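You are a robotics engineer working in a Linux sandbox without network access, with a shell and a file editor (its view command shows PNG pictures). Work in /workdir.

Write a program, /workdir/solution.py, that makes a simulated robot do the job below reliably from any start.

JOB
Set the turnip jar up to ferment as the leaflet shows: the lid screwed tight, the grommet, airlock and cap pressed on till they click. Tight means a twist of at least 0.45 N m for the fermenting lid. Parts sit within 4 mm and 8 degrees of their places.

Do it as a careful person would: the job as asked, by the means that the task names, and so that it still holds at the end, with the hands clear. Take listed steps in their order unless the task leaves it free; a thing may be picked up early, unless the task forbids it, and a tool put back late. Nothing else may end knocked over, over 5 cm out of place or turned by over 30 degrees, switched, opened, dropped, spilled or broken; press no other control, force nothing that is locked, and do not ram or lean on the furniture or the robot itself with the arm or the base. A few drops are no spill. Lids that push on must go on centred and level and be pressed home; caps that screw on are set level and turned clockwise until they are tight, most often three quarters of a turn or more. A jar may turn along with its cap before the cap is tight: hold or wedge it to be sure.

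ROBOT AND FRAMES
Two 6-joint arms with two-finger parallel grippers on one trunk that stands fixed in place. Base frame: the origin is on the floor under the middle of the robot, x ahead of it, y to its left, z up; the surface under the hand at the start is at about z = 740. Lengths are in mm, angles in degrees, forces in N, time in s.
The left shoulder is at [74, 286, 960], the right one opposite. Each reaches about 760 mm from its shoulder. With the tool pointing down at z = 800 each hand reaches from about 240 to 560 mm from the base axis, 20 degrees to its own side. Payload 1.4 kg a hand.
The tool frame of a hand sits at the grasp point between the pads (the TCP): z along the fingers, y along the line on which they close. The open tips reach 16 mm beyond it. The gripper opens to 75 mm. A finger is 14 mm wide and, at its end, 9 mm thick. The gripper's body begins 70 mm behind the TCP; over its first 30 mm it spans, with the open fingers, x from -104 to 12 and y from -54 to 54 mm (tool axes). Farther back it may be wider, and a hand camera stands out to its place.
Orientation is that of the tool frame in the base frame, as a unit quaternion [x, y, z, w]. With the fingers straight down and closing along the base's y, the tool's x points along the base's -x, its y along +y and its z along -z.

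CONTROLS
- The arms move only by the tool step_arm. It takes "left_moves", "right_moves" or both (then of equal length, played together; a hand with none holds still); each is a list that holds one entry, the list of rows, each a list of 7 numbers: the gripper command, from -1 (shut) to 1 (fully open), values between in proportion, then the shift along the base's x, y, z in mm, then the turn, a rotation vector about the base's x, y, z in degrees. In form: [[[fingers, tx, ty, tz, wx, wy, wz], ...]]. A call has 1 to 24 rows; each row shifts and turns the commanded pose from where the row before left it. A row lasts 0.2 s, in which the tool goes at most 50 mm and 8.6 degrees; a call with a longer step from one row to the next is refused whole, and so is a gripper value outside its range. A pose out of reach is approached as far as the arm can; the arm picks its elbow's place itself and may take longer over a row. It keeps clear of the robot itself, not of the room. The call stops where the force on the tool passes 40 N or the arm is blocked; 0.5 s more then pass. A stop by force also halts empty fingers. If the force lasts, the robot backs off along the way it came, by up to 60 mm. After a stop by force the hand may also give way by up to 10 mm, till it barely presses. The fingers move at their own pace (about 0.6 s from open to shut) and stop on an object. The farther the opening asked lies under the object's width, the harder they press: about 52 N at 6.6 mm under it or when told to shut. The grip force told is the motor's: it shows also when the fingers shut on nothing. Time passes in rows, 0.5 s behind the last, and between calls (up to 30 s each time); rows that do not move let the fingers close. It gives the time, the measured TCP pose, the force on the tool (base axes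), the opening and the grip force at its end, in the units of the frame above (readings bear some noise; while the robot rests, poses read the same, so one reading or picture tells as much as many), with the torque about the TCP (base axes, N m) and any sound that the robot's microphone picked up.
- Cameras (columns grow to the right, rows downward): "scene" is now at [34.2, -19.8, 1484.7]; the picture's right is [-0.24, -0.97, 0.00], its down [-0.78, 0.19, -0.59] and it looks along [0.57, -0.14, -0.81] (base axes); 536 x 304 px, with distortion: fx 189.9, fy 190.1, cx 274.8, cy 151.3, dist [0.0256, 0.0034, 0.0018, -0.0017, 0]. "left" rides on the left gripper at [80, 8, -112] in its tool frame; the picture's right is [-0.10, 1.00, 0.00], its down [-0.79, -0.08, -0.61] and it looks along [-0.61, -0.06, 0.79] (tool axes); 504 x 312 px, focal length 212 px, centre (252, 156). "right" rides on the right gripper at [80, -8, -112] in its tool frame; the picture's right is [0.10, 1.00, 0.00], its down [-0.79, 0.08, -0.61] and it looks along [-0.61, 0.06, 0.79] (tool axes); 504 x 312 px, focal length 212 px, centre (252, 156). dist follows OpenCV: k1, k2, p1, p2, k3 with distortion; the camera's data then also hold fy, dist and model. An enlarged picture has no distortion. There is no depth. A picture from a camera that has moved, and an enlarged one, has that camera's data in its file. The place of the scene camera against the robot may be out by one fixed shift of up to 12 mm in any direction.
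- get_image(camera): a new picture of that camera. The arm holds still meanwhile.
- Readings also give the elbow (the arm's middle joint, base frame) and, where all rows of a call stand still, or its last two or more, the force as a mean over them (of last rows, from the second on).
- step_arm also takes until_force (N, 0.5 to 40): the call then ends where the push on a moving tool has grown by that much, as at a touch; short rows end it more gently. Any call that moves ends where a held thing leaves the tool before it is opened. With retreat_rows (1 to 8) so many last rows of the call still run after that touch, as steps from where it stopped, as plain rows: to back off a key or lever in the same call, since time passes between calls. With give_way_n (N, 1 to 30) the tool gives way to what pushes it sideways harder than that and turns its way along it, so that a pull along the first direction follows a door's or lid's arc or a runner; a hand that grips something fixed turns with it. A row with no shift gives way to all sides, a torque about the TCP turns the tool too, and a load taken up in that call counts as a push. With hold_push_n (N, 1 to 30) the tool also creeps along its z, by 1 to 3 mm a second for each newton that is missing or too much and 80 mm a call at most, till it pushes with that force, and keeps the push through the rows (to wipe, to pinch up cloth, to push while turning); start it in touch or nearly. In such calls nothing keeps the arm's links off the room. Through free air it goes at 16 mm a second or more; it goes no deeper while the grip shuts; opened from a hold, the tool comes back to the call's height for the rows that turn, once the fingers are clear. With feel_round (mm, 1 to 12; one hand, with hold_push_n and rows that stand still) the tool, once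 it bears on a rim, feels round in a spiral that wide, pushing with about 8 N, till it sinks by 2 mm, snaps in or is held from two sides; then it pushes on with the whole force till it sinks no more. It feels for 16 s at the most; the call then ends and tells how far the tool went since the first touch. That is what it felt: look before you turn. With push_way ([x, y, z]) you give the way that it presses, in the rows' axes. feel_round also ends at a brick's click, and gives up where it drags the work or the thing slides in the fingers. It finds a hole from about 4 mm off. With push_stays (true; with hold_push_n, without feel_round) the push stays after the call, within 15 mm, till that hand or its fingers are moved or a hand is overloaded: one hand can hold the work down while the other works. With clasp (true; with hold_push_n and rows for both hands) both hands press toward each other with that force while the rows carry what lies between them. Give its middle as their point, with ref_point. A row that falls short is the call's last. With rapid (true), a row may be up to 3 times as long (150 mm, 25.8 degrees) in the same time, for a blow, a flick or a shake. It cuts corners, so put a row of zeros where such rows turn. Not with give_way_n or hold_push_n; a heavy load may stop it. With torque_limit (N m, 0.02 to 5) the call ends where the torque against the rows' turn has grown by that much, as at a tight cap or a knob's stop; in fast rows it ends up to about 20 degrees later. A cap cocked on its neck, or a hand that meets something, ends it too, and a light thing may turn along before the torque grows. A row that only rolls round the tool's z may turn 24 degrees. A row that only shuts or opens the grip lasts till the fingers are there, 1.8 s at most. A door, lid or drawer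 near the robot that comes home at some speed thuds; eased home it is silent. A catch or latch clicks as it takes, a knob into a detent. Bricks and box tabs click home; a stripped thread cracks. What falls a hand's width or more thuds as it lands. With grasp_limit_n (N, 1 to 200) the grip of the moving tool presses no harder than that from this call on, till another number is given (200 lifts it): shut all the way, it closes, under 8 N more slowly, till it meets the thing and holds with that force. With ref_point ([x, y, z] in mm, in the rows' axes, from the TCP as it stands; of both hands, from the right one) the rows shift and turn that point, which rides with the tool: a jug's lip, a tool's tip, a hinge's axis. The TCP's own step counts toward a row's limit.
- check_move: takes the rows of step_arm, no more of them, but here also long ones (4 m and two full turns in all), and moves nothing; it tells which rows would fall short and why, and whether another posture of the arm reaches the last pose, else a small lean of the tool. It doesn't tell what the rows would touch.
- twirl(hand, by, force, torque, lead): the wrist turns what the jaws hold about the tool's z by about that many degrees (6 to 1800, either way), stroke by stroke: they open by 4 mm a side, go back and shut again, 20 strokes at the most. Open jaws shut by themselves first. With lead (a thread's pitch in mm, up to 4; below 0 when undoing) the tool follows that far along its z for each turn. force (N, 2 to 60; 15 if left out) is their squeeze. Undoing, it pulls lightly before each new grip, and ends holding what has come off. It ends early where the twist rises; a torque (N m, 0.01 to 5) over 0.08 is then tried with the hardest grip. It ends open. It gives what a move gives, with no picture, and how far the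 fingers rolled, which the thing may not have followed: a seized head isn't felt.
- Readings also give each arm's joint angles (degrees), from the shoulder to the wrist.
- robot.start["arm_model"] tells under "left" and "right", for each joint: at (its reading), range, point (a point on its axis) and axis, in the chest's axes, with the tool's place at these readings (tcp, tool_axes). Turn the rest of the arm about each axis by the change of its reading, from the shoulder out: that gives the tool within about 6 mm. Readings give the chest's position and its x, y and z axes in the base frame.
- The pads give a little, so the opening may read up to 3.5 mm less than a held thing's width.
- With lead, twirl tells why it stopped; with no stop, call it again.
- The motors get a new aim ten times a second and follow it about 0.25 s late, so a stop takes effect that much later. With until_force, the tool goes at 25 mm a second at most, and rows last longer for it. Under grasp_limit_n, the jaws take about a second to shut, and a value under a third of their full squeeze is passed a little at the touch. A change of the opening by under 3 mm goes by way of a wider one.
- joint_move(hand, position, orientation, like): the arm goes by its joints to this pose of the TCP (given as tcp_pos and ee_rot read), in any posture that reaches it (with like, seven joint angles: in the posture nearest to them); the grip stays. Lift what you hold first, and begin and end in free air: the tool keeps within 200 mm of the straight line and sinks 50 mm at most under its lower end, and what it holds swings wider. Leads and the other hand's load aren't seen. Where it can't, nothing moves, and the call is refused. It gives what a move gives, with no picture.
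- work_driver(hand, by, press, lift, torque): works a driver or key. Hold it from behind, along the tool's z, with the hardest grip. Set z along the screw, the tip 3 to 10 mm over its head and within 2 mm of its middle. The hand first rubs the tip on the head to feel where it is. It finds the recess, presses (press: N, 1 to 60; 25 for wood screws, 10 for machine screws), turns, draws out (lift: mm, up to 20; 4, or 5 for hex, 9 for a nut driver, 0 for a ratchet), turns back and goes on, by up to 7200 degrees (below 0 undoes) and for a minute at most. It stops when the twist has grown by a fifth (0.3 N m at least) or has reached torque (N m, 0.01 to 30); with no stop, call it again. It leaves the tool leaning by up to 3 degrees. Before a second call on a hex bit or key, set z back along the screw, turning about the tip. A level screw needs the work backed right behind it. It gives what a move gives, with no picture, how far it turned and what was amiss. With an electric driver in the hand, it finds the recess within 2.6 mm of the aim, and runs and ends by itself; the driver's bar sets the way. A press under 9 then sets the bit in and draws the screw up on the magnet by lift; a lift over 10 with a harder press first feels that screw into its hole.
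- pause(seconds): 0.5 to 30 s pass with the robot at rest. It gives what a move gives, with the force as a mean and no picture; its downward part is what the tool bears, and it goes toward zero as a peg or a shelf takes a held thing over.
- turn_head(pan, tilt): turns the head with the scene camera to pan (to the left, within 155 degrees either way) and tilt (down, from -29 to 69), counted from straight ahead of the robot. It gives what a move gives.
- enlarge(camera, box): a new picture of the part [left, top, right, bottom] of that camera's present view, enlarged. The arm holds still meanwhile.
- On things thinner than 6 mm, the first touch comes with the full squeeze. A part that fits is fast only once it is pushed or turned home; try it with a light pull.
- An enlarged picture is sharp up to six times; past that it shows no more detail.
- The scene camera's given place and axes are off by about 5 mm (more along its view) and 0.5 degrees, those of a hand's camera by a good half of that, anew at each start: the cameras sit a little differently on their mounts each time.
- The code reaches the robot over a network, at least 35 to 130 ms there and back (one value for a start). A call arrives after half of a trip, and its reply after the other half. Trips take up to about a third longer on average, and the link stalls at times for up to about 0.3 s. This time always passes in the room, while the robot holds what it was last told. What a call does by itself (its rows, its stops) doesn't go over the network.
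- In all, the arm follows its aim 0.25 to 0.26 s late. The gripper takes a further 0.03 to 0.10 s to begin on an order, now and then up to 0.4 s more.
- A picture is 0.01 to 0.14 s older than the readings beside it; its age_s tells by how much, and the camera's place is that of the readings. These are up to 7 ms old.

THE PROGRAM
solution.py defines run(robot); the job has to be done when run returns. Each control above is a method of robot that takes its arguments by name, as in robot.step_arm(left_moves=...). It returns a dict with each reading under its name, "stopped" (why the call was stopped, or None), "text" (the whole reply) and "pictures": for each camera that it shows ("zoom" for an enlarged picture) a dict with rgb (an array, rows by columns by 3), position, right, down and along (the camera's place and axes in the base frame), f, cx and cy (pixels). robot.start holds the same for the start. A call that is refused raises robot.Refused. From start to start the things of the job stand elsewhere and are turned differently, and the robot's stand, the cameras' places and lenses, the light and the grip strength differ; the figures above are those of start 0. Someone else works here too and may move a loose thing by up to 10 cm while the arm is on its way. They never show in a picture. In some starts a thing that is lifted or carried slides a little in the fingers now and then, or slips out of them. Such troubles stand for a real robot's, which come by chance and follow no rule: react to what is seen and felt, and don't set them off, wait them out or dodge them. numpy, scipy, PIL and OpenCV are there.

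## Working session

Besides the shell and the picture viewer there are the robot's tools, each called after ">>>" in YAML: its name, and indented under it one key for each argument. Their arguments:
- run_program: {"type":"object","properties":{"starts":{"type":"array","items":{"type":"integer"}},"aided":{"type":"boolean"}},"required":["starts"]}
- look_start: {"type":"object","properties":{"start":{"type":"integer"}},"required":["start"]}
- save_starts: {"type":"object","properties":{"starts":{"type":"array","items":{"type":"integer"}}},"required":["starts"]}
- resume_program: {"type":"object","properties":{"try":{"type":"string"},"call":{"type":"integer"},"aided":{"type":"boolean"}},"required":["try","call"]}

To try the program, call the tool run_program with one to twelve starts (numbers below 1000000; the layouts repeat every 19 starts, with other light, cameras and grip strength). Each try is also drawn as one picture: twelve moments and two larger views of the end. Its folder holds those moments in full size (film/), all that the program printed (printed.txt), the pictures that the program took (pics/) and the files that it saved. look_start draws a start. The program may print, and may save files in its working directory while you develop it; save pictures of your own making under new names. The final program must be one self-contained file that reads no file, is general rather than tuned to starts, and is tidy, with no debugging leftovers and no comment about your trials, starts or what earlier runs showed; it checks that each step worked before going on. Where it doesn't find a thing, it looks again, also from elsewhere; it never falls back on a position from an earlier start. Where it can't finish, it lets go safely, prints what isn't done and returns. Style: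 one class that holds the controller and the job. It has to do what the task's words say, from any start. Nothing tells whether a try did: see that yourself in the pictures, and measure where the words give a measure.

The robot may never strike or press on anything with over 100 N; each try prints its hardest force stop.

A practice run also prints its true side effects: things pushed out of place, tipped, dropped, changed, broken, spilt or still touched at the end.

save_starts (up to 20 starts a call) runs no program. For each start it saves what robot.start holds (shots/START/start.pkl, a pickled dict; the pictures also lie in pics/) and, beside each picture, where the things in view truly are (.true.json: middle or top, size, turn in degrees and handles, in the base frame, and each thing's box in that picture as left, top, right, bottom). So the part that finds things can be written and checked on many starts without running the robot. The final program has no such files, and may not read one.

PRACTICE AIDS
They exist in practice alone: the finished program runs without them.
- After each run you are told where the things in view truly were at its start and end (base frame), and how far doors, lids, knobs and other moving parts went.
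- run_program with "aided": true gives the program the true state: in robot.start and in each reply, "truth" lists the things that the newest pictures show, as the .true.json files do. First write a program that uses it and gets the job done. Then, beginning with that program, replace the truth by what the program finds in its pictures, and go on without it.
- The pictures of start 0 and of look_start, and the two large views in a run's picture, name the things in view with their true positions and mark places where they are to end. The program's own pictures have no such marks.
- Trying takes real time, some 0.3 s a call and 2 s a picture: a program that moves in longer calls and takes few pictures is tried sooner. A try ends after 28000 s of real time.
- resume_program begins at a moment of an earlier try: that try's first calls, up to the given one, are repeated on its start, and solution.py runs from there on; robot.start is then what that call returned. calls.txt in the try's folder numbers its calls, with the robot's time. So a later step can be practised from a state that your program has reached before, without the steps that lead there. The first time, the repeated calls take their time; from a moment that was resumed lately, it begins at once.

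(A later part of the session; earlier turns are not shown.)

View /workdir/tmp/a.png

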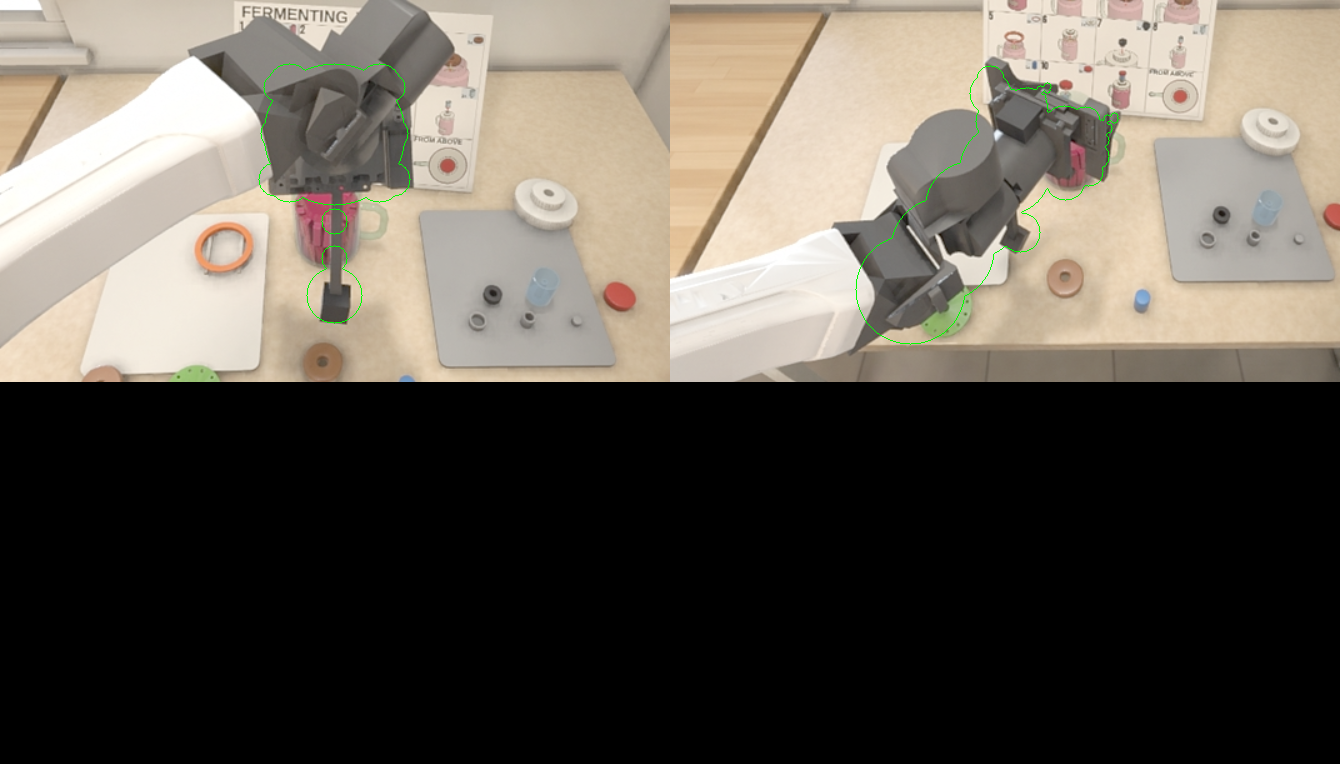

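```bash
cd /workdir && wc -l src/*.py && cat src/40_arm.py
```

```text
    72 src/10_geom.py
   122 src/20_shapes.py
   282 src/30_vision.py
   225 src/32_survey.py
   261 src/40_arm.py
   678 src/50_job.py
   515 src/52_job.py
   111 src/95_dev.py
    31 src/base_dev.py
    44 src/kin_dev.py
  2341 total


# ---------------------------------------------------------------- the arms

SIDES = {'left': 1, 'right': -1}
OTHER = {'left': 'right', 'right': 'left'}
JOINT_LOW = np.array([-148.0, -88.0, 2.0, -88.0, 2.0, -118.0])
JOINT_HIGH = np.array([173.0, 118.0, 175.0, 88.0, 178.0, 118.0])
STIFFNESS = np.array([74.0, 74.0, 74.0, 9.4, 9.4, 9.4])
FRICTION = np.array([0.4, 1.5, 1.15, 1.05, 0.75, 0.8])
SHAKE = np.array([1, 1, -1, 1, 1, 1])
FINGERS_DOWN = np.diag([-1.0, 1.0, -1.0])
PAD = np.array([1.0, 0.0, 9.0])
TIP = 9.0

# A camera's error: six joint offsets (degrees), a shift of its base (mm) and a twist of its mount (degrees).
NO_ERROR = np.zeros(12)
HAND_ERROR = np.array([0.7, 0.7, 0.9, 3.0, 2.0, 2.0, 5.0, 5.0, 5.0, 0.35, 0.35, 0.35])
SCENE_ERROR = np.array([1.0, 1.0, 1.0, 1.0, 1.0, 1.0, 9.0, 9.0, 9.0, 0.6, 0.6, 0.6])


def about(k, degrees):
    """Rotation matrices about the k-th coordinate axis."""
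    a, i, j = np.radians(degrees), (k + 1) % 3, (k + 2) % 3
    matrix = np.zeros(np.shape(a) + (3, 3))
    matrix[..., k, k] = 1
    matrix[..., i, i] = matrix[..., j, j] = np.cos(a)
    matrix[..., j, i], matrix[..., i, j] = np.sin(a), -np.sin(a)
    return matrix


def tool(heading, tilt):
    """Axes of a tool that leans outward from straight down, with its camera underneath."""
    return about(2, heading) @ about(1, -np.asarray(tilt)) @ FINGERS_DOWN


def forward(hand, joints, error=NO_ERROR):
    """Where the elbow, the wrist and the tool are at these joint readings."""
    side, q = SIDES[hand], np.moveaxis(np.asarray(joints) + error[:6], -1, 0)
    yaw = about(2, -side * q[0])
    elbow = error[6:9] + [60, 300 * side, 960] + yaw @ [20, 0, 0] + yaw @ about(1, q[1]) @ [0, 0, 264]
    wrist = elbow + yaw @ about(1, q[1] + q[2] - 90) @ [245, 0, 60]
    pitch = yaw @ about(1, q[1] + q[2] + q[3] - 180)
    axes = pitch @ about(0, side * (q[4] - 90)) @ about(2, side * q[5]) @ FINGERS_DOWN
    return Data(elbow=elbow, wrist=wrist, at=wrist + pitch @ [0, 0, -74] + axes @ [44, 0, 166.3],
                axes=axes @ turn(error[9:]))


def inverse(hand, at, axes, error=NO_ERROR):
    """Joint readings that put the tool there; not a number where it is too far."""
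    side, axes = SIDES[hand], axes @ turn(-error[9:])
    x, y, z = np.moveaxis(at - axes @ [44, 0, 166.3] - error[6:9] - [60, 300 * side, 960], -1, 0)
    yaw = np.degrees(np.arctan2(y, x))
    rest = about(2, -yaw) @ axes @ FINGERS_DOWN
    pitch = np.degrees(np.arctan2(rest[..., 0, 2], rest[..., 2, 2]))
    roll = -np.degrees(np.arcsin(np.clip(rest[..., 1, 2], -1, 1)))
    rest = about(0, -roll) @ about(1, -pitch) @ rest
    spin = np.degrees(np.arctan2(rest[..., 1, 0], rest[..., 0, 0]))
    out, up = np.hypot(x, y) - 20 + 74 * np.sin(np.radians(pitch)), z + 74 * np.cos(np.radians(pitch))
    upper, fore, span = 264.0, np.hypot(245, 60), np.hypot(out, up)
    with np.errstate(invalid='ignore'):
        shoulder = 90 - np.degrees(np.arctan2(up, out) + np.arccos((upper**2 + span**2 - fore**2) / (2 * upper * span)))
        elbow = 180 + np.degrees(np.arctan2(60, 245) - np.arccos((upper**2 + fore**2 - span**2) / (2 * upper * fore)))
    joints = [-side * yaw, shoulder, elbow, wrap(pitch - shoulder - elbow + 180), 90 + side * roll, side * spin]
    return np.stack(joints, -1) - error[:6]


def strain(joints):
    """How awkward a posture is: near a joint's end, twisted or stretched. Infinite where it can't be held."""
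    room = np.minimum(joints - JOINT_LOW, JOINT_HIGH - joints).min(-1)
    cost = 2 * ramp(room, 18, 4) ** 2 + 3 * ramp(joints[..., 2], 60, 24) ** 2
    cost = cost + 0.5 * ((joints[..., 4] - 90) / 45) ** 2 + 0.4 * (joints[..., 5] / 70) ** 2
    return np.where((room > 4) & (joints[..., 2] > 24), cost, np.inf)


def lean_on(hand, joints, error, point, force, torque=(0, 0, 0)):
    """By how much the soft joints must be told to go on, so that a point of the tool pushes and twists so."""
    here, moved = forward(hand, joints, error), forward(hand, joints + 0.01 * np.eye(6), error)
    shifts = moved.at + moved.axes @ point - here.at - here.axes @ point
    work = shifts / 1000 @ force + np.radians(turn_of(moved.axes @ here.axes.T)) @ torque
    return np.degrees(work / np.radians(0.01) / STIFFNESS)


def hand_balls(gap):
    """Balls (x, y, z, radius) that cover a hand, in its tool frame: four for the tips, then the fingers, then the rest."""
    finger = [(3, 4.5, 11.5, 4.5), (-3, 4.5, 11.5, 4.5), (2, 4, -3, 6), (-14, 3, -4, 5), (0, 7, -22, 8), (-24, 6, -23, 7),
              (-5, 13, -45, 13), (-36, 11, -47, 12), (-5, 14, -64, 15), (-45, 13, -66, 14), (-85, 12, -70, 13)]
    balls = [(x, side * (gap / 2 + y), z, radius) for x, y, z, radius in finger for side in (-1, 1)]
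    balls += [(x, y, -84, 19) for x in (-86, -46, -6) for y in (-38, 0, 38)]
    balls += [(-44, 0, z, 40) for z in (-122, -166, -205, -240)]
    return np.array(balls + [(82, 0, -114, 22), (50, 0, -128, 10), (20, 0, -140, 10)], float)


def block(at, half, axes=np.eye(3)):
    """An obstacle: a box with three half sizes, or a cylinder with its radius and half height."""
    return Data(at=np.array(at, float), half=np.array(half, float), axes=axes)


def blocks_of(name, at):
    """Cylinders that cover a part."""
    section, cuts = SHAPES[name].section, {'follower': [-20.0], 'lid': [2.0], 'jar': [54.0]}.get(name, [])
    heights = [section[:, 1].min(), *cuts, section[:, 1].max()]
    return [block(at.at + at.axis * (low + high) / 2, (section[section[:, 1] >= low, 0].max(), (high - low) / 2),
                  frame(at.axis)) for low, high in zip(heights, heights[1:])]


def arm_blocks(place):
    """Boxes that cover a hand, and a cylinder that covers its forearm."""
    boxes = (((-20, 0, -28), (32, 45, 42)), ((-45, 0, -85), (59, 58, 18)), ((-44, 0, -170), (42, 42, 80)),
             ((55, 0, -122), (50, 22, 24)))
    forearm = block((place.wrist + place.elbow) / 2, (42, 135), frame(place.elbow - place.wrist))
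    return [block(place.at + place.axes @ middle, half, place.axes) for middle, half in boxes] + [forearm]


def handle_block(jar, heading):
    return block(jar.at + 72 * level(heading) - 8 * UP, (25, 10, 39), about(2, heading))


def distance_to(blocks, points):
    least = np.full(points.shape[:-1], 500.0, np.float32)
    flat = points.reshape(-1, 3)
    low, high = flat.min(0), flat.max(0)
    for each in blocks:
        if norm(each.at - np.clip(each.at, low, high)) < norm(each.half) + 90:
            local = abs(np.float32(points - each.at) @ np.float32(each.axes))
            sizes = [local[..., 0], local[..., 1]] if len(each.half) == 3 else [np.hypot(local[..., 0], local[..., 1])]
            beyond = [size - half for size, half in zip([*sizes, local[..., 2]], np.float32(each.half))]
            outside = np.sqrt(sum(np.maximum(part, 0) ** 2 for part in beyond))
            least = np.minimum(least, outside + np.minimum(np.maximum.reduce(beyond), 0))
    return least


def clearances(place, balls, blocks):
    """For each posture, the room around each ball of the hand and, last, around the forearm."""
    points = place.at[:, None] + balls[:, :3] @ np.swapaxes(place.axes, 1, 2)
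    forearm = [place.wrist + share * (place.elbow - place.wrist) for share in (0.2, 0.45, 0.7)]
    room = distance_to(blocks, np.concatenate([points, np.stack(forearm, 1)], 1))
    return room - np.append(balls[:, 3], [38, 38, 38])


def lack_of(room):
    """The cost of having only so much room. The balls are a little larger than the hand."""
    return np.where(room > -5, 3 * ramp(room, 18, 2) ** 2 + 12 * ramp(room, 2, -5), np.inf)


def adjust(cameras, sightings):
    """Find the cameras' errors, and the things' places, that agree best with all that was seen."""
    things = list({id(seen.thing): seen.thing for seen in sightings}.values())
    index = {id(thing): 12 * len(cameras) + 3 * k for k, thing in enumerate(things)}
    for _ in range(5):
        normal = np.zeros((12 * len(cameras) + 3 * len(things),) * 2)
        moment = np.zeros(len(normal))

        def add(columns, rows, miss, soft=np.inf):
            weight = 1 / (1 + miss @ miss / soft ** 2)
            normal[np.ix_(columns, columns)] += weight * rows.T @ rows
            moment[columns] -= weight * rows.T @ miss

        for k, (name, camera) in enumerate(cameras.items()):
            own, mine = np.arange(12) + 12 * k, [seen for seen in sightings if seen.camera == name]
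            errors = camera.error + np.vstack([np.zeros(12), 0.01 * np.eye(12)])
            sizes = np.array([expected_error(name, camera, error) for error in errors])
            add(own, (sizes[1:] - sizes[0]).T / 0.01, sizes[0])
            if not mine:
                continue
            places = [camera_base(name, camera, np.array([seen.joints for seen in mine]), error) for error in errors]
            at = np.array([p.at + (p.axes @ np.array([s.at for s in mine])[..., None])[..., 0] for p in places])
            axis = np.array([(p.axes @ np.array([s.axis for s in mine])[..., None])[..., :2, 0] for p in places])
            for i, seen in enumerate(mine):
                rows = seen.weights @ np.hstack([(at[1:, i] - at[0, i]).T / 0.01, -np.eye(3)])
                add(np.append(own, index[id(seen.thing)] + np.arange(3)), rows,
                    seen.weights @ (at[0, i] - seen.thing.at), 4.0)
                add(own, seen.upright * (axis[1:, i] - axis[0, i]).T / 0.01, seen.upright * axis[0, i], 3.0)
        for thing in things:
            add([index[id(thing)] + 2], np.eye(1) / thing.doubt, (thing.at[2:] - thing.height) / thing.doubt, 4.0)
        step = np.linalg.solve(normal + 1e-4 * np.eye(len(normal)), moment)
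        for k, camera in enumerate(cameras.values()):
            camera.error = camera.error + step[12 * k:12 * k + 12]
        for thing in things:
            thing.at = thing.at + step[index[id(thing)]:index[id(thing)] + 3]


def camera_base(name, camera, joints, error):
    """The frame that a camera rides on: the tool of a hand, or the head."""
    if name in SIDES:
        return forward(name, joints, error)
    return Data(at=camera.home + error[6:9], axes=turn(error[9:]))


def expected_error(name, camera, error):
    """An error in units of its usual size. A hand is about where it reads in its posture at the start."""
    if name not in SIDES:
        return error / SCENE_ERROR
    off = forward(name, camera.home, error).at - forward(name, camera.home).at
    return np.concatenate([error[:6], off, error[9:]]) / HAND_ERROR


# ---------------------------------------------------------------- how the parts are handled

ORDER = ['follower', 'weight', 'weight', 'gasket', 'lid', 'grommet', 'cup', 'bell', 'cap']


def handling(width, levels, meet, lean, stop=0.0, press=0.0, aside=0.0, tilt=55.0, play=6.0, tips=0.0, ends=False):
    """How a part is gripped and put on.

    The pads close on a width, aside from the axis, at one of these levels over the part's foot (the
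    first is the best for fitting it), with the tool tilted no more than so. A short part that lies
    may also be taken by its ends. The part meets the jar so far above its seat, and is let go at
    stop above it, or pressed down with a force: one that clicks by the finger tips, set so far apart.
    It may then seem to stand too high by its play. Let go with no more than this lean, it lands upright.
    """
    return Data(width=width, levels=levels, meet=meet, lean=lean, stop=stop, press=press, aside=aside, tilt=tilt,
                play=play, tips=tips, ends=ends)


SNUG, TIGHT = 0.2, 0.9
THREAD, PITCH = 620.0, 3.0
PARTS = {
    'follower': handling(12.0, (37.0, 28.0), meet=52.0, lean=45.0, press=1.0, play=8.0),
    'weight': handling(54.0, (8.5,), meet=45.0, lean=45.0, stop=36.0, play=9.0),
    'gasket': handling(10.0, (9.0,), meet=7.5, lean=65.0, press=4.0, aside=40.0, play=2.5),
    'lid': handling(52.0, (29.5,), meet=16.0, lean=45.0, stop=6.4, press=4.0, play=3.5),
    'grommet': handling(26.0, (22.0, 14.0), meet=10.5, lean=12.0, press=16.0, tips=8.0, ends=True),
    'cup': handling(36.0, (40.0,), meet=19.0, lean=0.0, press=11.0, tilt=70.0, tips=27.0),
    'bell': handling(21.0, (30.0, 17.0), meet=39.0, lean=15.0, stop=16.0, tilt=95.0, play=5.0, ends=True),
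    'cap': handling(42.0, (8.5,), meet=9.0, lean=45.0, press=8.0, tips=16.0, ends=True),
}
TILTS = np.arange(-180.0, 180.0, 5.0)
HEADINGS = np.arange(-180.0, 180.0, 10.0)


def holds(name):
    """The ways to hold a part: the pads' level over its middle, their offset from its axis, and the tool's roll."""
    part, height = PARTS[name], SHAPES[name].height
    found = [Data(level=level - height / 2, aside=side * part.aside, roll=0.0, width=part.width)
             for level in part.levels for side in ((-1, 1) if part.aside else (0,))]
    return found + [Data(level=0.0, aside=0.0, roll=90.0, width=height)] * part.ends


def tool_at(at, hold, axes):
    """Place of the tool that holds a part so, with these axes."""
    return at.at + hold.level * at.axis + hold.aside * axes[..., 1] - axes @ PAD


def grip_on(at, hold, heading, tilt):
    """Place and axes of the tool that holds a part so; heading and tilt count from the part's axis."""
    axes = frame(at.axis) @ tool(heading, tilt) @ about(2, hold.roll)
    return tool_at(at, hold, axes), axes


def degrees_apart(axes, other):
    return np.degrees(np.arccos(np.clip(((axes * other).sum((-1, -2)) - 1) / 2, -1, 1)))


def on_jar(at):
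    return at.at[2] > TABLE + 90


def rise_over(name, at, hold):
    """How far the hand must rise from a grip for the finger tips to clear the part."""
    return ring_points(name, at)[:, 2].max() - (at.at + hold.level * at.axis)[2] + TIP + 7
```

```bash
cd /workdir && cat src/50_job.py
```

```text
# ---------------------------------------------------------------- the controller and the job

class Fermenter:
    """Sets the turnip jar up to ferment. A step that goes wrong raises RuntimeError and is tried again."""

    def __init__(self, robot):
        self.robot, self.now = robot, dict(robot.start)
        self.arms = {hand: Data(aim=self.joints(hand), gap=75.0, friction=FRICTION, load=None, parked=True,
                                way_out=UP)
                     for hand in SIDES}
        self.cameras = {name: Data(error=NO_ERROR, shift=np.zeros(3), colour=None, lens=None,
                                   home=self.joints(name) if name in SIDES else None) for name in (*SIDES, 'scene')}
        self.sightings, self.things, self.fitted, self.boards, self.missed = [], [], [], [], []
        self.jar = self.handle = self.leaflet = self.edge = self.rack = None
        self.calibrated, self.centred, self.tight = [], False, False
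        self.to_run_down, self.snaps, self.clicks, self.tried = THREAD, 0, 0, []

    # ------------------------------------------------------------ readings and motion

    def call(self, control, **arguments):
        reply = getattr(self.robot, control)(**arguments)
        self.now.update(reply)
        heard = str(reply.get('heard') or '')
        self.snaps += heard.count('snap') + heard.count('click')
        self.clicks += heard.count('snap') + heard.count('click') - heard.count('pop')
        return reply

    def reading(self, hand):
        return np.array(self.now[hand + '_tcp_pos']), Rotation.from_quat(self.now[hand + '_ee_rot']).as_matrix()

    def joints(self, hand):
        """The joint angles, reckoned from the tool's reading, which is finer than their own."""
        read = np.array(self.now[hand + '_joint angles'])[[0, 1, 3, 4, 5, 6]]
        reckoned = inverse(hand, *self.reading(hand))
        return reckoned if abs(reckoned - read).max() < 1 else read

    def tool(self, hand):
        """Where the tool truly is."""
        return forward(hand, self.joints(hand), self.cameras[hand].error)

    def gap(self, hand):
        return self.now[hand + '_finger_gap']

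    def solve(self, hand, at, axes):
        joints = inverse(hand, at, axes, self.cameras[hand].error)
        if not ((joints > JOINT_LOW + 1) & (joints < JOINT_HIGH - 1)).all():
            raise RuntimeError(f'the {hand} arm does not reach there')
        return joints

    def play(self, hand, path, gaps=None, bearing=False):
        """Tell an arm these joint angles, one to a row. It may be stopped only if it is meant to bear on something."""
        arm, rows = self.arms[hand], []
        places = forward(hand, np.vstack([arm.aim, path]))
        shifts = np.diff(places.at, axis=0)
        turns = turn_of(places.axes[1:] @ np.swapaxes(places.axes[:-1], 1, 2))
        for shift, turned, gap in zip(shifts, turns, [arm.gap] * len(path) if gaps is None else gaps):
            count = int(max(norm(shift) / 49, norm(turned) / 8.4)) + 1
            rows += [[float(x) for x in (gap / 37.5 - 1, *shift / count, *turned / count)]] * count
            arm.gap = gap
        for first in range(0, len(rows), 24):
            stopped = self.call('step_arm', **{hand + '_moves': [rows[first:first + 24]]})['stopped']
            if stopped:
                arm.aim = self.joints(hand)
                if bearing and 'blocked' in stopped:
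                    return
                raise RuntimeError(f'the {hand} arm stopped: {stopped}')
        arm.aim = np.array(path[-1])

    def sweep(self, hand, corners, pace=1.0):
        """Move through these postures, starting and ending softly."""
        corners = np.vstack([self.arms[hand].aim, corners])
        steps = np.diff(corners, axis=0)
        ways = np.linalg.norm(np.diff(forward(hand, corners).at, axis=0), axis=1)
        rows = np.maximum.reduce([ways / 28, abs(steps).max(1) / 5, abs(steps[:, 1:4].sum(1)) / 5]) / pace + 1e-3
        marks = np.append(0, np.cumsum(rows))
        count = int(np.ceil(marks[-1])) + 2
        speeds = np.minimum(np.minimum(np.arange(count), np.arange(count)[::-1]) + 1, 3)
        times = np.cumsum(speeds) / speeds.sum() * marks[-1]
        self.play(hand, np.array([np.interp(times, marks, joint) for joint in corners.T]).T)

    def friction(self, hand, joints):
        """Half the band (degrees) in which each joint sticks; it is wider the farther the arm reaches."""
        reach = np.hypot(*(forward(hand, joints).at[:2] - [60, 300 * SIDES[hand]]))
        return self.arms[hand].friction * (1 + np.array([0, 0.0016, 0.0006, 0.0006, 0, 0]) * (reach - 480))

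    def tremble(self, hand, path, fading=8, strength=1.3):
        """A path with a tremor on it that keeps the joints from sticking, and that fades out at its end."""
        path = np.vstack([path, np.repeat(path[-1:], fading + 1, axis=0)])
        sizes = np.concatenate([np.full(len(path) - fading - 1, strength), np.linspace(strength, 0.7, fading), [0]])
        wave = np.where((np.arange(len(path)) + 1) // 2 % 2, -1.0, 1.0) * sizes
        return path + np.outer(wave, SHAKE * self.friction(hand, path[-1]))

    def line(self, hand, at, axes, step):
        """Postures along the straight line from the tool's aim to a pose."""
        here = forward(hand, self.arms[hand].aim, self.cameras[hand].error)
        turned = turn_of(axes @ here.axes.T)
        count = int(max(norm(at - here.at), 3 * norm(turned)) / step) + 1
        shares = np.arange(1, count + 1) / count
        return self.solve(hand, here.at + np.outer(shares, at - here.at),
                          np.array([turn(share * turned) @ here.axes for share in shares]))

    def ease(self, hand, at, axes, step=3.5, within=np.inf, free=True):
        """Bring the tool to a pose exactly. In free air the aim is then tied to where the arm came to rest."""
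        for _ in range(3):
            self.play(hand, self.tremble(hand, self.line(hand, at, axes, step)))
            if free:
                self.arms[hand].aim = self.joints(hand)
            if norm((self.tool(hand).at - at) * [1, 1, 0.5]) < within:
                break

    def relax(self, hand):
        """Stop pushing, without pulling: aim the arm at where it is."""
        self.play(hand, np.linspace(self.arms[hand].aim, self.joints(hand), 4)[1:], bearing=True)

    def shift(self, hand, by, pace=1.0):
        """Move the tool straight, by as much of this shift as the arm can."""
        here = forward(hand, self.arms[hand].aim, self.cameras[hand].error)
        path = inverse(hand, here.at + np.outer(np.arange(1, 9) / 8, by), here.axes, self.cameras[hand].error)
        reached = ((path > JOINT_LOW + 1) & (path < JOINT_HIGH - 1)).all(1) & (path[:, 2] > 18)
        if reached[0]:
            self.sweep(hand, path[np.cumprod(reached) > 0], pace)

    def withdraw(self, hand):
        arm = self.arms[hand]
        way, arm.way_out = arm.way_out, UP
        self.shift(hand, 50 * way, 0.35)

    def open(self, hand, gap):
        arm = self.arms[hand]
        if abs(arm.gap - min(gap, 75)) > 0.5:
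            self.play(hand, [arm.aim] * 3, [min(gap, 75)] * 3)
        arm.load = None

    def shut(self, hand, width):
        """Close the fingers gently on something of this width, then with their whole force."""
        arm = self.arms[hand]
        gaps = [*np.arange(arm.gap - 6, max(width - 4, 1), -6), 0, 0, 0]
        self.play(hand, [arm.aim] * len(gaps), gaps)
        if not width - 5 < self.gap(hand) < width + 3:
            raise RuntimeError(f"the fingers shut to {self.gap(hand)} mm, not on {width:.0f}")

    # ------------------------------------------------------------ keeping clear

    def ground(self, points):
        """Height of the table, a board or the gasket's rack under these points."""
        height = np.full(np.shape(points)[:-1], TABLE)
        for board in self.boards:
            height[(abs((points - board.at) @ board.axes)[..., :2] < [130, 120]).all(-1)] = TABLE + BOARD
        if self.rack is not None:
            height[np.linalg.norm((points - self.rack)[..., :2], axis=-1) < 47] = TABLE + 2 * BOARD
        return height

    def furniture(self):
        """All that stands still: the robot's stand, the table, the boards and the leaflet."""
        found = [block((0, 0, 565), (178, 700, 300)), block((500, -760, 900), (700, 130, 600))]
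        found.append(block(((self.edge or 200) + 500, 0, TABLE - 50), (500, 900, 50)))
        found += [block(board.at, (130, 120, BOARD), board.axes) for board in self.boards]
        if self.boards:
            grey = self.boards[1]
            found += [block(grey.at + grey.axes @ [*spot, BOARD], size) for spot, *size in PEGS]
        if self.rack is not None:
            found.append(block([*self.rack[:2], TABLE + BOARD], (47, BOARD)))
        if self.leaflet is not None:
            sheet = self.leaflet.axes @ about(1, LEAFLET_LEAN)
            found.append(block(self.leaflet.at + sheet @ [25, 0, 150], (30, 215, 160), sheet))
        return found

    def obstacles(self, hand, *but):
        """What an arm must keep clear of, but for these things."""
        found = self.furniture() + [block((100, -440 * SIDES[hand], 1200), (240, 195, 340))]
        if not self.arms[OTHER[hand]].parked:
            found += arm_blocks(self.tool(OTHER[hand]))
        for thing in self.things + self.fitted[3:] + [self.jar]:
            if thing is not None and all(thing is not other for other in but):
                found += blocks_of(thing.name, thing)
        if self.handle is not None and all(other != 'handle' for other in but if isinstance(other, str)):
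            found.append(handle_block(self.jar, self.handle))
        return found

    def room(self, hand, postures):
        """For each posture, the least room around the arm and what it holds."""
        arm = self.arms[hand]
        balls = hand_balls(max(arm.gap, self.gap(hand)))
        if arm.load:
            rings = ring_points(arm.load.name, arm.load)[::2]
            balls = np.vstack([balls, np.column_stack([rings, np.ones(len(rings))])])
        return clearances(forward(hand, postures, self.cameras[hand].error), balls, self.obstacles(hand)).min(1)

    def travel(self, hand, goal):
        """Go to a posture by the shortest way that keeps well clear of everything."""
        error, start, loaded = self.cameras[hand].error, self.arms[hand].aim, self.arms[hand].load is not None
        ends = forward(hand, np.array([start, goal]), error)
        if abs(goal - start).max() < 0.5:
            return

        def detours(k):
            inward = -unit((ends.at[k] - [60, 300 * SIDES[hand], 0]) * [1, 1, 0])
            ways = [up * UP + back * inward for up in (40, 90, 150, 220) for back in (0, 60, 130)]
            postures = inverse(hand, ends.at[k] + ways, ends.axes[k], error)
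            return [[]] + [[posture] for posture in postures[np.isfinite(strain(postures))]]

        def shortfall(route):
            postures = np.vstack([np.linspace(a, b, int(abs(b - a).max() / 1.5) + 2) for a, b in zip(route, route[1:])])
            room, at = self.room(hand, postures), forward(hand, postures, error).at
            near_ends = [room[k] - 1 + 0.2 * np.linalg.norm(at - at[k], axis=1) for k in (0, -1)]
            return (np.minimum(np.minimum(*near_ends), 24) - room).max()

        def length(route):
            beyond_table = np.maximum(self.edge + 60 - forward(hand, route).at[1:-1, 0], 0).sum() if loaded else 0
            return np.linalg.norm(np.diff(route, axis=0) * [1, 1, 0.7, 0.5, 0.4, 0.3], axis=1).sum() + beyond_table

        high = [[], *([inverse(hand, [60, 300 * SIDES[hand], 1080] + 330 * level(heading), tool(heading, 35))]
                      for heading in SIDES[hand] * np.array([-45, -15, 15]))]
        routes = [np.array([start, *a, *b, *c, goal]) for a, b, c in itertools.product(detours(0), high, detours(1))]
        routes.sort(key=length)
        tried = []
        for route in routes[:30] + routes[30::4]:
            tried.append((shortfall(route), route))
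            if tried[-1][0] <= 0:
                break
        lack, route = min(tried, key=lambda pair: pair[0])
        if lack > 10:
            raise RuntimeError(f'no clear way for the {hand} arm')
        self.arms[hand].parked = False
        self.sweep(hand, route[1:], 0.8 if loaded else 1.1)

    def park(self, hand):
        side = SIDES[hand]
        self.travel(hand, inverse(hand, np.array([290, 375 * side, 1100]), tool(12 * side, 35)))
        self.arms[hand].parked = True

    # ------------------------------------------------------------ looking

    def base_of(self, name):
        camera = self.cameras[name]
        return camera_base(name, camera, self.joints(name) if name in SIDES else None, camera.error)

    def snap(self, name, points=None):
        """A picture, enlarged around these points if any, with its camera given in the frame that it rides on."""
        camera = self.cameras[name]
        if points is None:
            picture = dict(self.call('get_image', camera=name)['pictures'][name])
        else:
            base, size = self.base_of(name), camera.lens.size
            pixels = project(camera.lens, (points - base.at) @ base.axes).clip(0, size)
            half = size * np.clip((np.ptp(pixels, axis=0) / size).max(), 1 / 6, 1) / 2
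            middle = np.clip((pixels.min(0) + pixels.max(0)) / 2, half, size - half)
            box = [float(x) for x in (*(middle - half), *(middle + half))]
            picture = dict(self.call('enlarge', camera=name, box=box)['pictures']['zoom'])
        if camera.home is None:
            camera.home = np.array(picture['position'], float)
        at, axes = self.reading(name) if name in SIDES else (camera.home, np.eye(3))
        picture['position'] = (picture['position'] - at) @ axes + camera.shift
        for key in ('right', 'down', 'along'):
            picture[key] = picture[key] @ axes
        if points is None:
            camera.colour = table_colour_in(picture['rgb']) if camera.colour is None else camera.colour
            camera.lens = lens_of(picture)
        return picture

    def look(self, name, points=None):
        """A view of the room, with the fingers masked."""
        view, base = make_view(self.snap(name, points), self.cameras[name].colour), self.base_of(name)
        if name in SIDES:
            hide_hand(view, self.gap(name))
        view.eye, view.axes = base.at + base.axes @ view.eye, view.axes @ base.axes.T
        return view

    def shows(self, name, points):
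        """The share of these points that lie in a camera's field, clear of its fingers."""
        lens, base = self.cameras[name].lens, self.base_of(name)
        lens = Data(**vars(lens), hidden=np.zeros(lens.size[::-1], np.float32))
        hide_hand(lens, self.gap(name))
        return in_sight(lens, project(lens, (points - base.at) @ base.axes)).mean()

    def others(self, but=None):
        """Names and poses of what may hide a thing."""
< truncated lines 280-430 >
...elf.jar.at - self.cameras['scene'].home) * [1, 1, 0])
        spots = [(*behind[:2], side, 90) for side in (-1, 1)]
        spots += [(x, y, 0, 130) for y in (-110, 110, -320, 320, -500, 500) for x in (self.edge + 110, 590)]
        for x, y, side, reach in spots:
            wanted, spot = [name for name in self.missing() if name in names], np.array([x, y, TABLE + 15])
            if not wanted:
                return
            try:
                hand = self.vantage(spot, lambda sight: 6 * (1 + sight[:, 2]) + 2 * side * sight[:, 1], (230.0, 290.0))
            except RuntimeError:
                continue
            view = self.look(hand, np.array([spot + reach * level(heading) for heading in range(0, 360, 45)]))
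            allowed = self.open_ground(view)
            for name in wanted:
                for seen in find_part(name, view, allowed, self.ground, self.others()):
                    apart = all(norm(seen.at - thing.at) > 20 for thing in self.things)
                    if name in self.missing() and seen.score > 0.6 and apart:
                        self.things.append(self.new_thing(name, seen))

    def calibrate(self, hand):
        """Learn the arm's friction, where its camera sits, and how far it is from its readings."""
        side, camera, arm = SIDES[hand], self.cameras[hand], self.arms[hand]
        bands = []
        for k, (at, heading, tilt) in enumerate((((400, 320, 980), 0, 15), ((450, 170, 1010), -35, 40))):
            posture = inverse(hand, np.array(at) * [1, side, 1], tool(side * heading, tilt))
            self.travel(hand, posture)
            if k == 0:
                self.find_mount(hand)
            rests = []
            for way in (1, -1):
                self.play(hand, posture + np.outer([1.5, 3, 3.5, 2.7, 1.8, 0.9, 0], way * SHAKE))
                rests.append(self.joints(hand))
            bands.append((rests[0] - rests[1]) * SHAKE / 2 / self.friction(hand, posture))
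            self.sight_things(hand, 45.0 if k == 0 else 15.0)
        arm.friction = FRICTION * np.clip((sum(bands) + 1) / 3, 0.7, 1.4)
        self.calibrated.append(hand)

    def find_mount(self, hand):
        camera, views, gaps = self.cameras[hand], [], []
        self.snap(hand)
        for gap in (0, 75):
            self.open(hand, gap)
            here = self.tool(hand)
            corners = np.array([(0, y, z) for y in (-55, 55) for z in (25, -40)])
            views.append(make_view(self.snap(hand, here.at + corners @ here.axes.T), camera.colour))
            gaps.append(self.gap(hand))
        shift, agreeing = camera_shift(views, gaps)
        if agreeing > 50:
            camera.shift = camera.shift + shift
        self.snap(hand)

    def sight_things(self, hand, reach):
        """Look at the things that are in view, the plainest first, and adjust the cameras by each."""
        plain = ['gasket', 'follower', 'cap', 'weight', 'jar', 'lid', 'cup', 'grommet', 'bell']
        for thing in sorted(self.things + [self.jar], key=lambda thing: plain.index(thing.name)):
            if norm(thing.at - self.tool(hand).at) > 450 or self.shows(hand, ring_points(thing.name, thing)) < 0.85:
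                continue
            view = self.look(hand, around(thing.name, thing, reach + 8))
            if thing is self.jar:
                seen = find_jar(view, thing, reach, 0.15 * reach, 30.0)
            else:
                guess = search(thing.name, thing, view, reach + 5)[0]
                seen = fit(thing.name, guess, view, self.others(thing), 0.1 * reach + 4, 12.0, 30.0)
            if seen.score > 0.62 and seen.seen > 0.6:
                self.note(hand, view, seen, thing)
                adjust(self.cameras, self.sightings)
                reach = max(0.6 * reach, 12.0)

    def inspect(self, hand, thing, anew=True):
        """A close look at a loose part. Returns it as it truly lies."""
        name, others = thing.name, self.others(thing)
        view = self.look(hand, around(name, thing, 18.0 if anew else 6.0))
        guesses = [search(name, thing, view, 20.0)[0] if anew else thing]
        if anew:
            guesses += resting_guesses(name, view.eye, guesses[0].at, float(self.ground(thing.at)))
        seen = best_fit(name, guesses, view, others, 5.0 if anew else 3.0, 6.0, 0.09)
        seen = fit(name, seen, view, others, 1.5, 10.0, 10.0)
        if seen.score < 0.55 or seen.seen < 0.3:
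            self.forget(thing)
            self.missed.append(thing.at)
            raise RuntimeError(f'the {name} is not where it was seen')
        sure = thing.sure and abs(seen.axis @ thing.axis) > 0.8 and norm(seen.at - thing.at) < 15
        if name == 'bell':
            closed_end = thing.axis if sure else closed_end_of(seen, view)
            if closed_end is not None:
                seen.axis, sure = seen.axis * np.sign(seen.axis @ closed_end), True
        if norm(seen.at - thing.at) > 8 or angle(seen.axis, thing.axis) > 25:
            self.forget(thing)
            thing = self.new_thing(name, seen)
            self.things.append(thing)
        if anew:
            self.note(hand, view, seen, thing)
            adjust(self.cameras, self.sightings)
            base, last = self.base_of(hand), self.sightings[-1]
            seen = pose(base.at + base.axes @ last.at, base.axes @ last.axis)
        thing.at, thing.axis, thing.sure = seen.at, seen.axis, sure or name != 'bell'
        if thing.doubt < 1 and abs(thing.at[2] - thing.height) < 4:
            sight = thing.at - view.eye
            thing.at = thing.at + 0.6 * sight * (thing.height - thing.at[2]) / min(sight[2], -60)
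        if thing.upright and angle(thing.axis, UP) < 4:
            thing.axis = UP
        return thing

    def forget(self, thing):
        self.things = [other for other in self.things if other is not thing]

    def load_pose(self, hand):
        here, load = self.tool(hand), self.arms[hand].load
        return pose(here.at + here.axes @ load.at, here.axes @ load.axis)

    def check_load(self, hand):
        """See how the part now sits in the fingers."""
        load, here, guess = self.arms[hand].load, self.tool(hand), self.load_pose(hand)
        if self.gap(hand) < load.hold.width - 6:
            raise RuntimeError(f'the {load.name} has slipped out')
        view, others = self.look(hand, around(load.name, guess, 8.0)), self.others(load)
        play = here.axes @ np.diag(np.square([4.0, 0.7, 4.0])) @ here.axes.T
        seen = fit(load.name, guess, view, others, 3.0, 8.0, play)
        if seen.score < 0.7:
            pad = here.at + here.axes @ PAD
            for pivot in (turn(degrees * here.axes[:, 1]) for degrees in (0, -15, 15, -35, 35)):
                start = pose(pad + pivot @ (guess.at - pad), pivot @ guess.axis)
                start.at += here.axes @ ((search(load.name, start, view, 10.0)[0].at - start.at) @ here.axes * [1, 0, 1])
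                other = fit(load.name, start, view, others, 4.0, 10.0, play)
                seen = other if other.evidence > seen.evidence + 0.06 else seen
        if seen.score < 0.55:
            raise RuntimeError(f'the {load.name} is not to be seen in the fingers')
        load.at, load.axis = (seen.at - here.at) @ here.axes, seen.axis @ here.axes

    # ------------------------------------------------------------ planning grips

    def grips(self, name, at, but=None, fitting=False):
        """Cost of each way to hold a part at a pose (by hand, hold and tilt), and the best heading for it."""
        part, ways = PARTS[name], holds(name)
        costs = np.full((2, len(ways), len(TILTS), len(HEADINGS)), np.inf)
        tilts, headings = np.meshgrid(TILTS, HEADINGS, indexing='ij')
        for (h, hand), (k, hold) in itertools.product(enumerate(SIDES), enumerate(ways)):
            error = self.cameras[hand].error
            place, axes = grip_on(at, hold, headings, tilts)
            usable = (axes[..., 2, 2] < (0.05 if fitting else -0.25)) & (abs(axes[..., 2, 1]) < 0.4)
            usable &= (abs(tilts) == 90) | (hold.roll == 0)
            place, axes = place[usable], axes[usable]
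            if not len(place):
                continue
            rise = part.meet + 14 - part.stop if fitting else rise_over(name, at, hold) + 8
            postures = inverse(hand, place, axes, error)
            cost = (strain(postures) + strain(inverse(hand, place + rise * UP, axes, error))) / 2
            cost += 8 * axes[:, 2, 1] ** 2 + 3 * (fitting and hold.level != ways[0].level) + (hold.roll != 0)
            for tried in self.tried:
                if tried.hand == hand and norm(tried.at - at.at) < 15:
                    cost += 3 * ramp(degrees_apart(axes, tried.axes), 40, 10)
            reached = np.isfinite(cost)
            if reached.any():
                cost[reached] += self.crowding(hand, postures[reached], min(hold.width + 16, 75), but, on_jar(at))
            costs[h, k][usable] = cost
        if fitting:
            costs += ((((TILTS - 30) / 25) ** 2).clip(0, 4) + 8 * ((TILTS > part.tilt) | (TILTS < -10)))[:, None]
        return Data(cost=costs.min(-1), heading=HEADINGS[costs.argmin(-1)], all=costs)

    def crowding(self, hand, postures, gap, but, at_jar):
        """The cost of how little room the hand has in these grips. Its tips may just touch the ground."""
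        place, balls = forward(hand, postures, self.cameras[hand].error), hand_balls(gap)
        room = clearances(place, balls, self.obstacles(hand, but))
        if at_jar:
            return lack_of(room[:, 16:].min(1))
        tips = place.at[:, None] + balls[:4, :3] @ np.swapaxes(place.axes, 1, 2)
        nearby = self.ground(tips[:, :, None] + [12 * level(heading) for heading in range(0, 360, 60)])
        at_edge = (nearby > tips[..., 2:] - 1).any(1).mean(1)
        room[:, :4] = 2 * room[:, :4] + 13
        room[:, 22:] -= 4
        return lack_of(room.min(1)) + 8 * at_edge

    def free_spots(self, name, but):
        """Some flat, open places at which a part can be put down."""
        radius = max(SHAPES[name].radius, SHAPES[name].height / 2)
        grid = np.array([(x, y, 0) for x in np.arange(self.edge + radius + 22, 600, 12.0) for y in range(-420, 421, 12)])
        heights = self.ground(grid[:, None] + [(radius + 16) * level(heading) for heading in range(0, 360, 30)])
        grid[:, 2] = heights.max(1)
        raised = [each for each in self.obstacles('left', but) if len(each.half) == 2 or each.half[0] < 100]
        room = distance_to(raised, grid + 10 * UP) - radius
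        good = (np.ptp(heights, axis=1) < 1) & (room > 18)
        grid, room = grid[good], room[good]
        wishes = [(self.edge + 50, 0), (self.edge + 50, 170), (self.edge + 50, -170), (420, 290), (420, -290), (460, 0)]
        best = {int(np.argmin(np.linalg.norm(grid[:, :2] - wish, axis=1) + 3 * np.maximum(60 - room, 0))) for wish in wishes}
        return [grid[k] for k in sorted(best)]

    def stopovers(self, name, but):
        """Ways to put a part down so as to grip it anew: the pose to let go in, and the costs of both grips."""
        found, lean = [], PARTS[name].lean
        for spot, (tilt, height) in itertools.product(self.free_spots(name, but), rest_poses(name)):
            lying = 0 < tilt < 180
            for heading in range(0, 360, 45) if lying else [0]:
                rest = pose(spot + height * UP, about(2, heading) @ about(1, tilt) @ UP)
                again = self.grips(name, rest, but)
                risk = 6.0 if (name, tilt == 0) in (('cup', True), ('cap', False)) else 1.0 * (tilt > 0)
                found.append(Data(at=rest, put=again, again=again, risk=risk))
                if lying:
                    leans = [(heading, tilt + 22)] * (name == 'grommet')
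                else:
                    leans = [(way, lean) for way in range(0, 360, 90) if tilt == 0 and lean]
                for way, leaning in leans:
                    loose = pose(spot, about(2, way) @ about(1, leaning) @ UP)
                    loose.at[2] += spot[2] - ring_points(name, loose)[:, 2].min()
                    found.append(Data(at=loose, put=self.grips(name, loose, but), again=again, risk=risk + 2))
        return found

    def choose(self, name, costs, but=None, regrip=False):
        """Of the grips that have these costs, the best for taking a part to the jar, by way of stopovers if need be."""
        seat = self.seat(name)
        seat.at = seat.at + PARTS[name].stop * UP
        there = self.grips(name, seat, but, fitting=True)
        onward, stopovers = [there.cost], []
        if regrip or (costs + there.cost).min() > 6.5:
            stopovers = self.stopovers(name, but)
            for _ in range(3):
                least = np.min(onward, axis=0)
                onward = [there.cost] + [7 + stop.risk + stop.put.cost + (stop.again.cost + least).min()
                                         for stop in stopovers]
        total = costs + np.array(onward)
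        total[0] += 50 * regrip
        if not np.isfinite(total.min()):
            raise RuntimeError(f'no way to bring the {name} to the jar')
        goal, *grip = np.unravel_index(total.argmin(), total.shape)
        grip, stop = tuple(grip), stopovers[goal - 1] if goal else Data(at=seat, put=there)
        hold, tilt = holds(name)[grip[1]], TILTS[grip[2]]
        return Data(grip=grip, hand=list(SIDES)[grip[0]], hold=hold, tilt=tilt, stopover=stop.at if goal else None,
                    cost=total.min(), axes_there=grip_on(stop.at, hold, stop.put.heading[grip], tilt)[1])

    def plan(self, thing, near=None):
        """How to grip a loose part; a hand that is near it already is preferred as it stands."""
        costs = self.grips(thing.name, thing, thing).all
        for k, hold in enumerate(holds(thing.name) if near else ()):
            apart = degrees_apart(grip_on(thing, hold, *np.meshgrid(HEADINGS, TILTS))[1], self.tool(near).axes)
            costs[list(SIDES).index(near), k] += np.minimum(apart / 40, 1.0) ** 2 - 1.5
        plan = self.choose(thing.name, costs.min(-1), thing)
        plan.axes = grip_on(thing, plan.hold, HEADINGS[costs[plan.grip].argmin()], plan.tilt)[1]
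        return plan

    def plan_onward(self, hand):
        """Where to take the part that a hand holds. It is gripped anew if it sits badly or has failed to go on."""
        load, ways = self.arms[hand].load, holds(self.arms[hand].load.name)
        misses = [norm((tool_at(load, hold, np.eye(3)))) + 99 * (hold.roll != load.hold.roll) for hold in ways]
        k = int(np.argmin(misses))
        axis = (tool(0, TILTS) @ about(2, ways[k].roll))[:, 2]
        off = np.degrees(np.arccos(np.clip(axis @ load.axis, -1, 1)))
        costs = np.full((2, len(ways), len(TILTS)), np.inf)
        costs[list(SIDES).index(hand), k] = np.where(off < off.min() + 6, off / 3, np.inf)
        off_centre = norm(np.cross(PAD - load.at, load.axis)) > 5.5 and load.name == 'weight'
        return self.choose(load.name, costs, regrip=off_centre or load.tries > 1)
```

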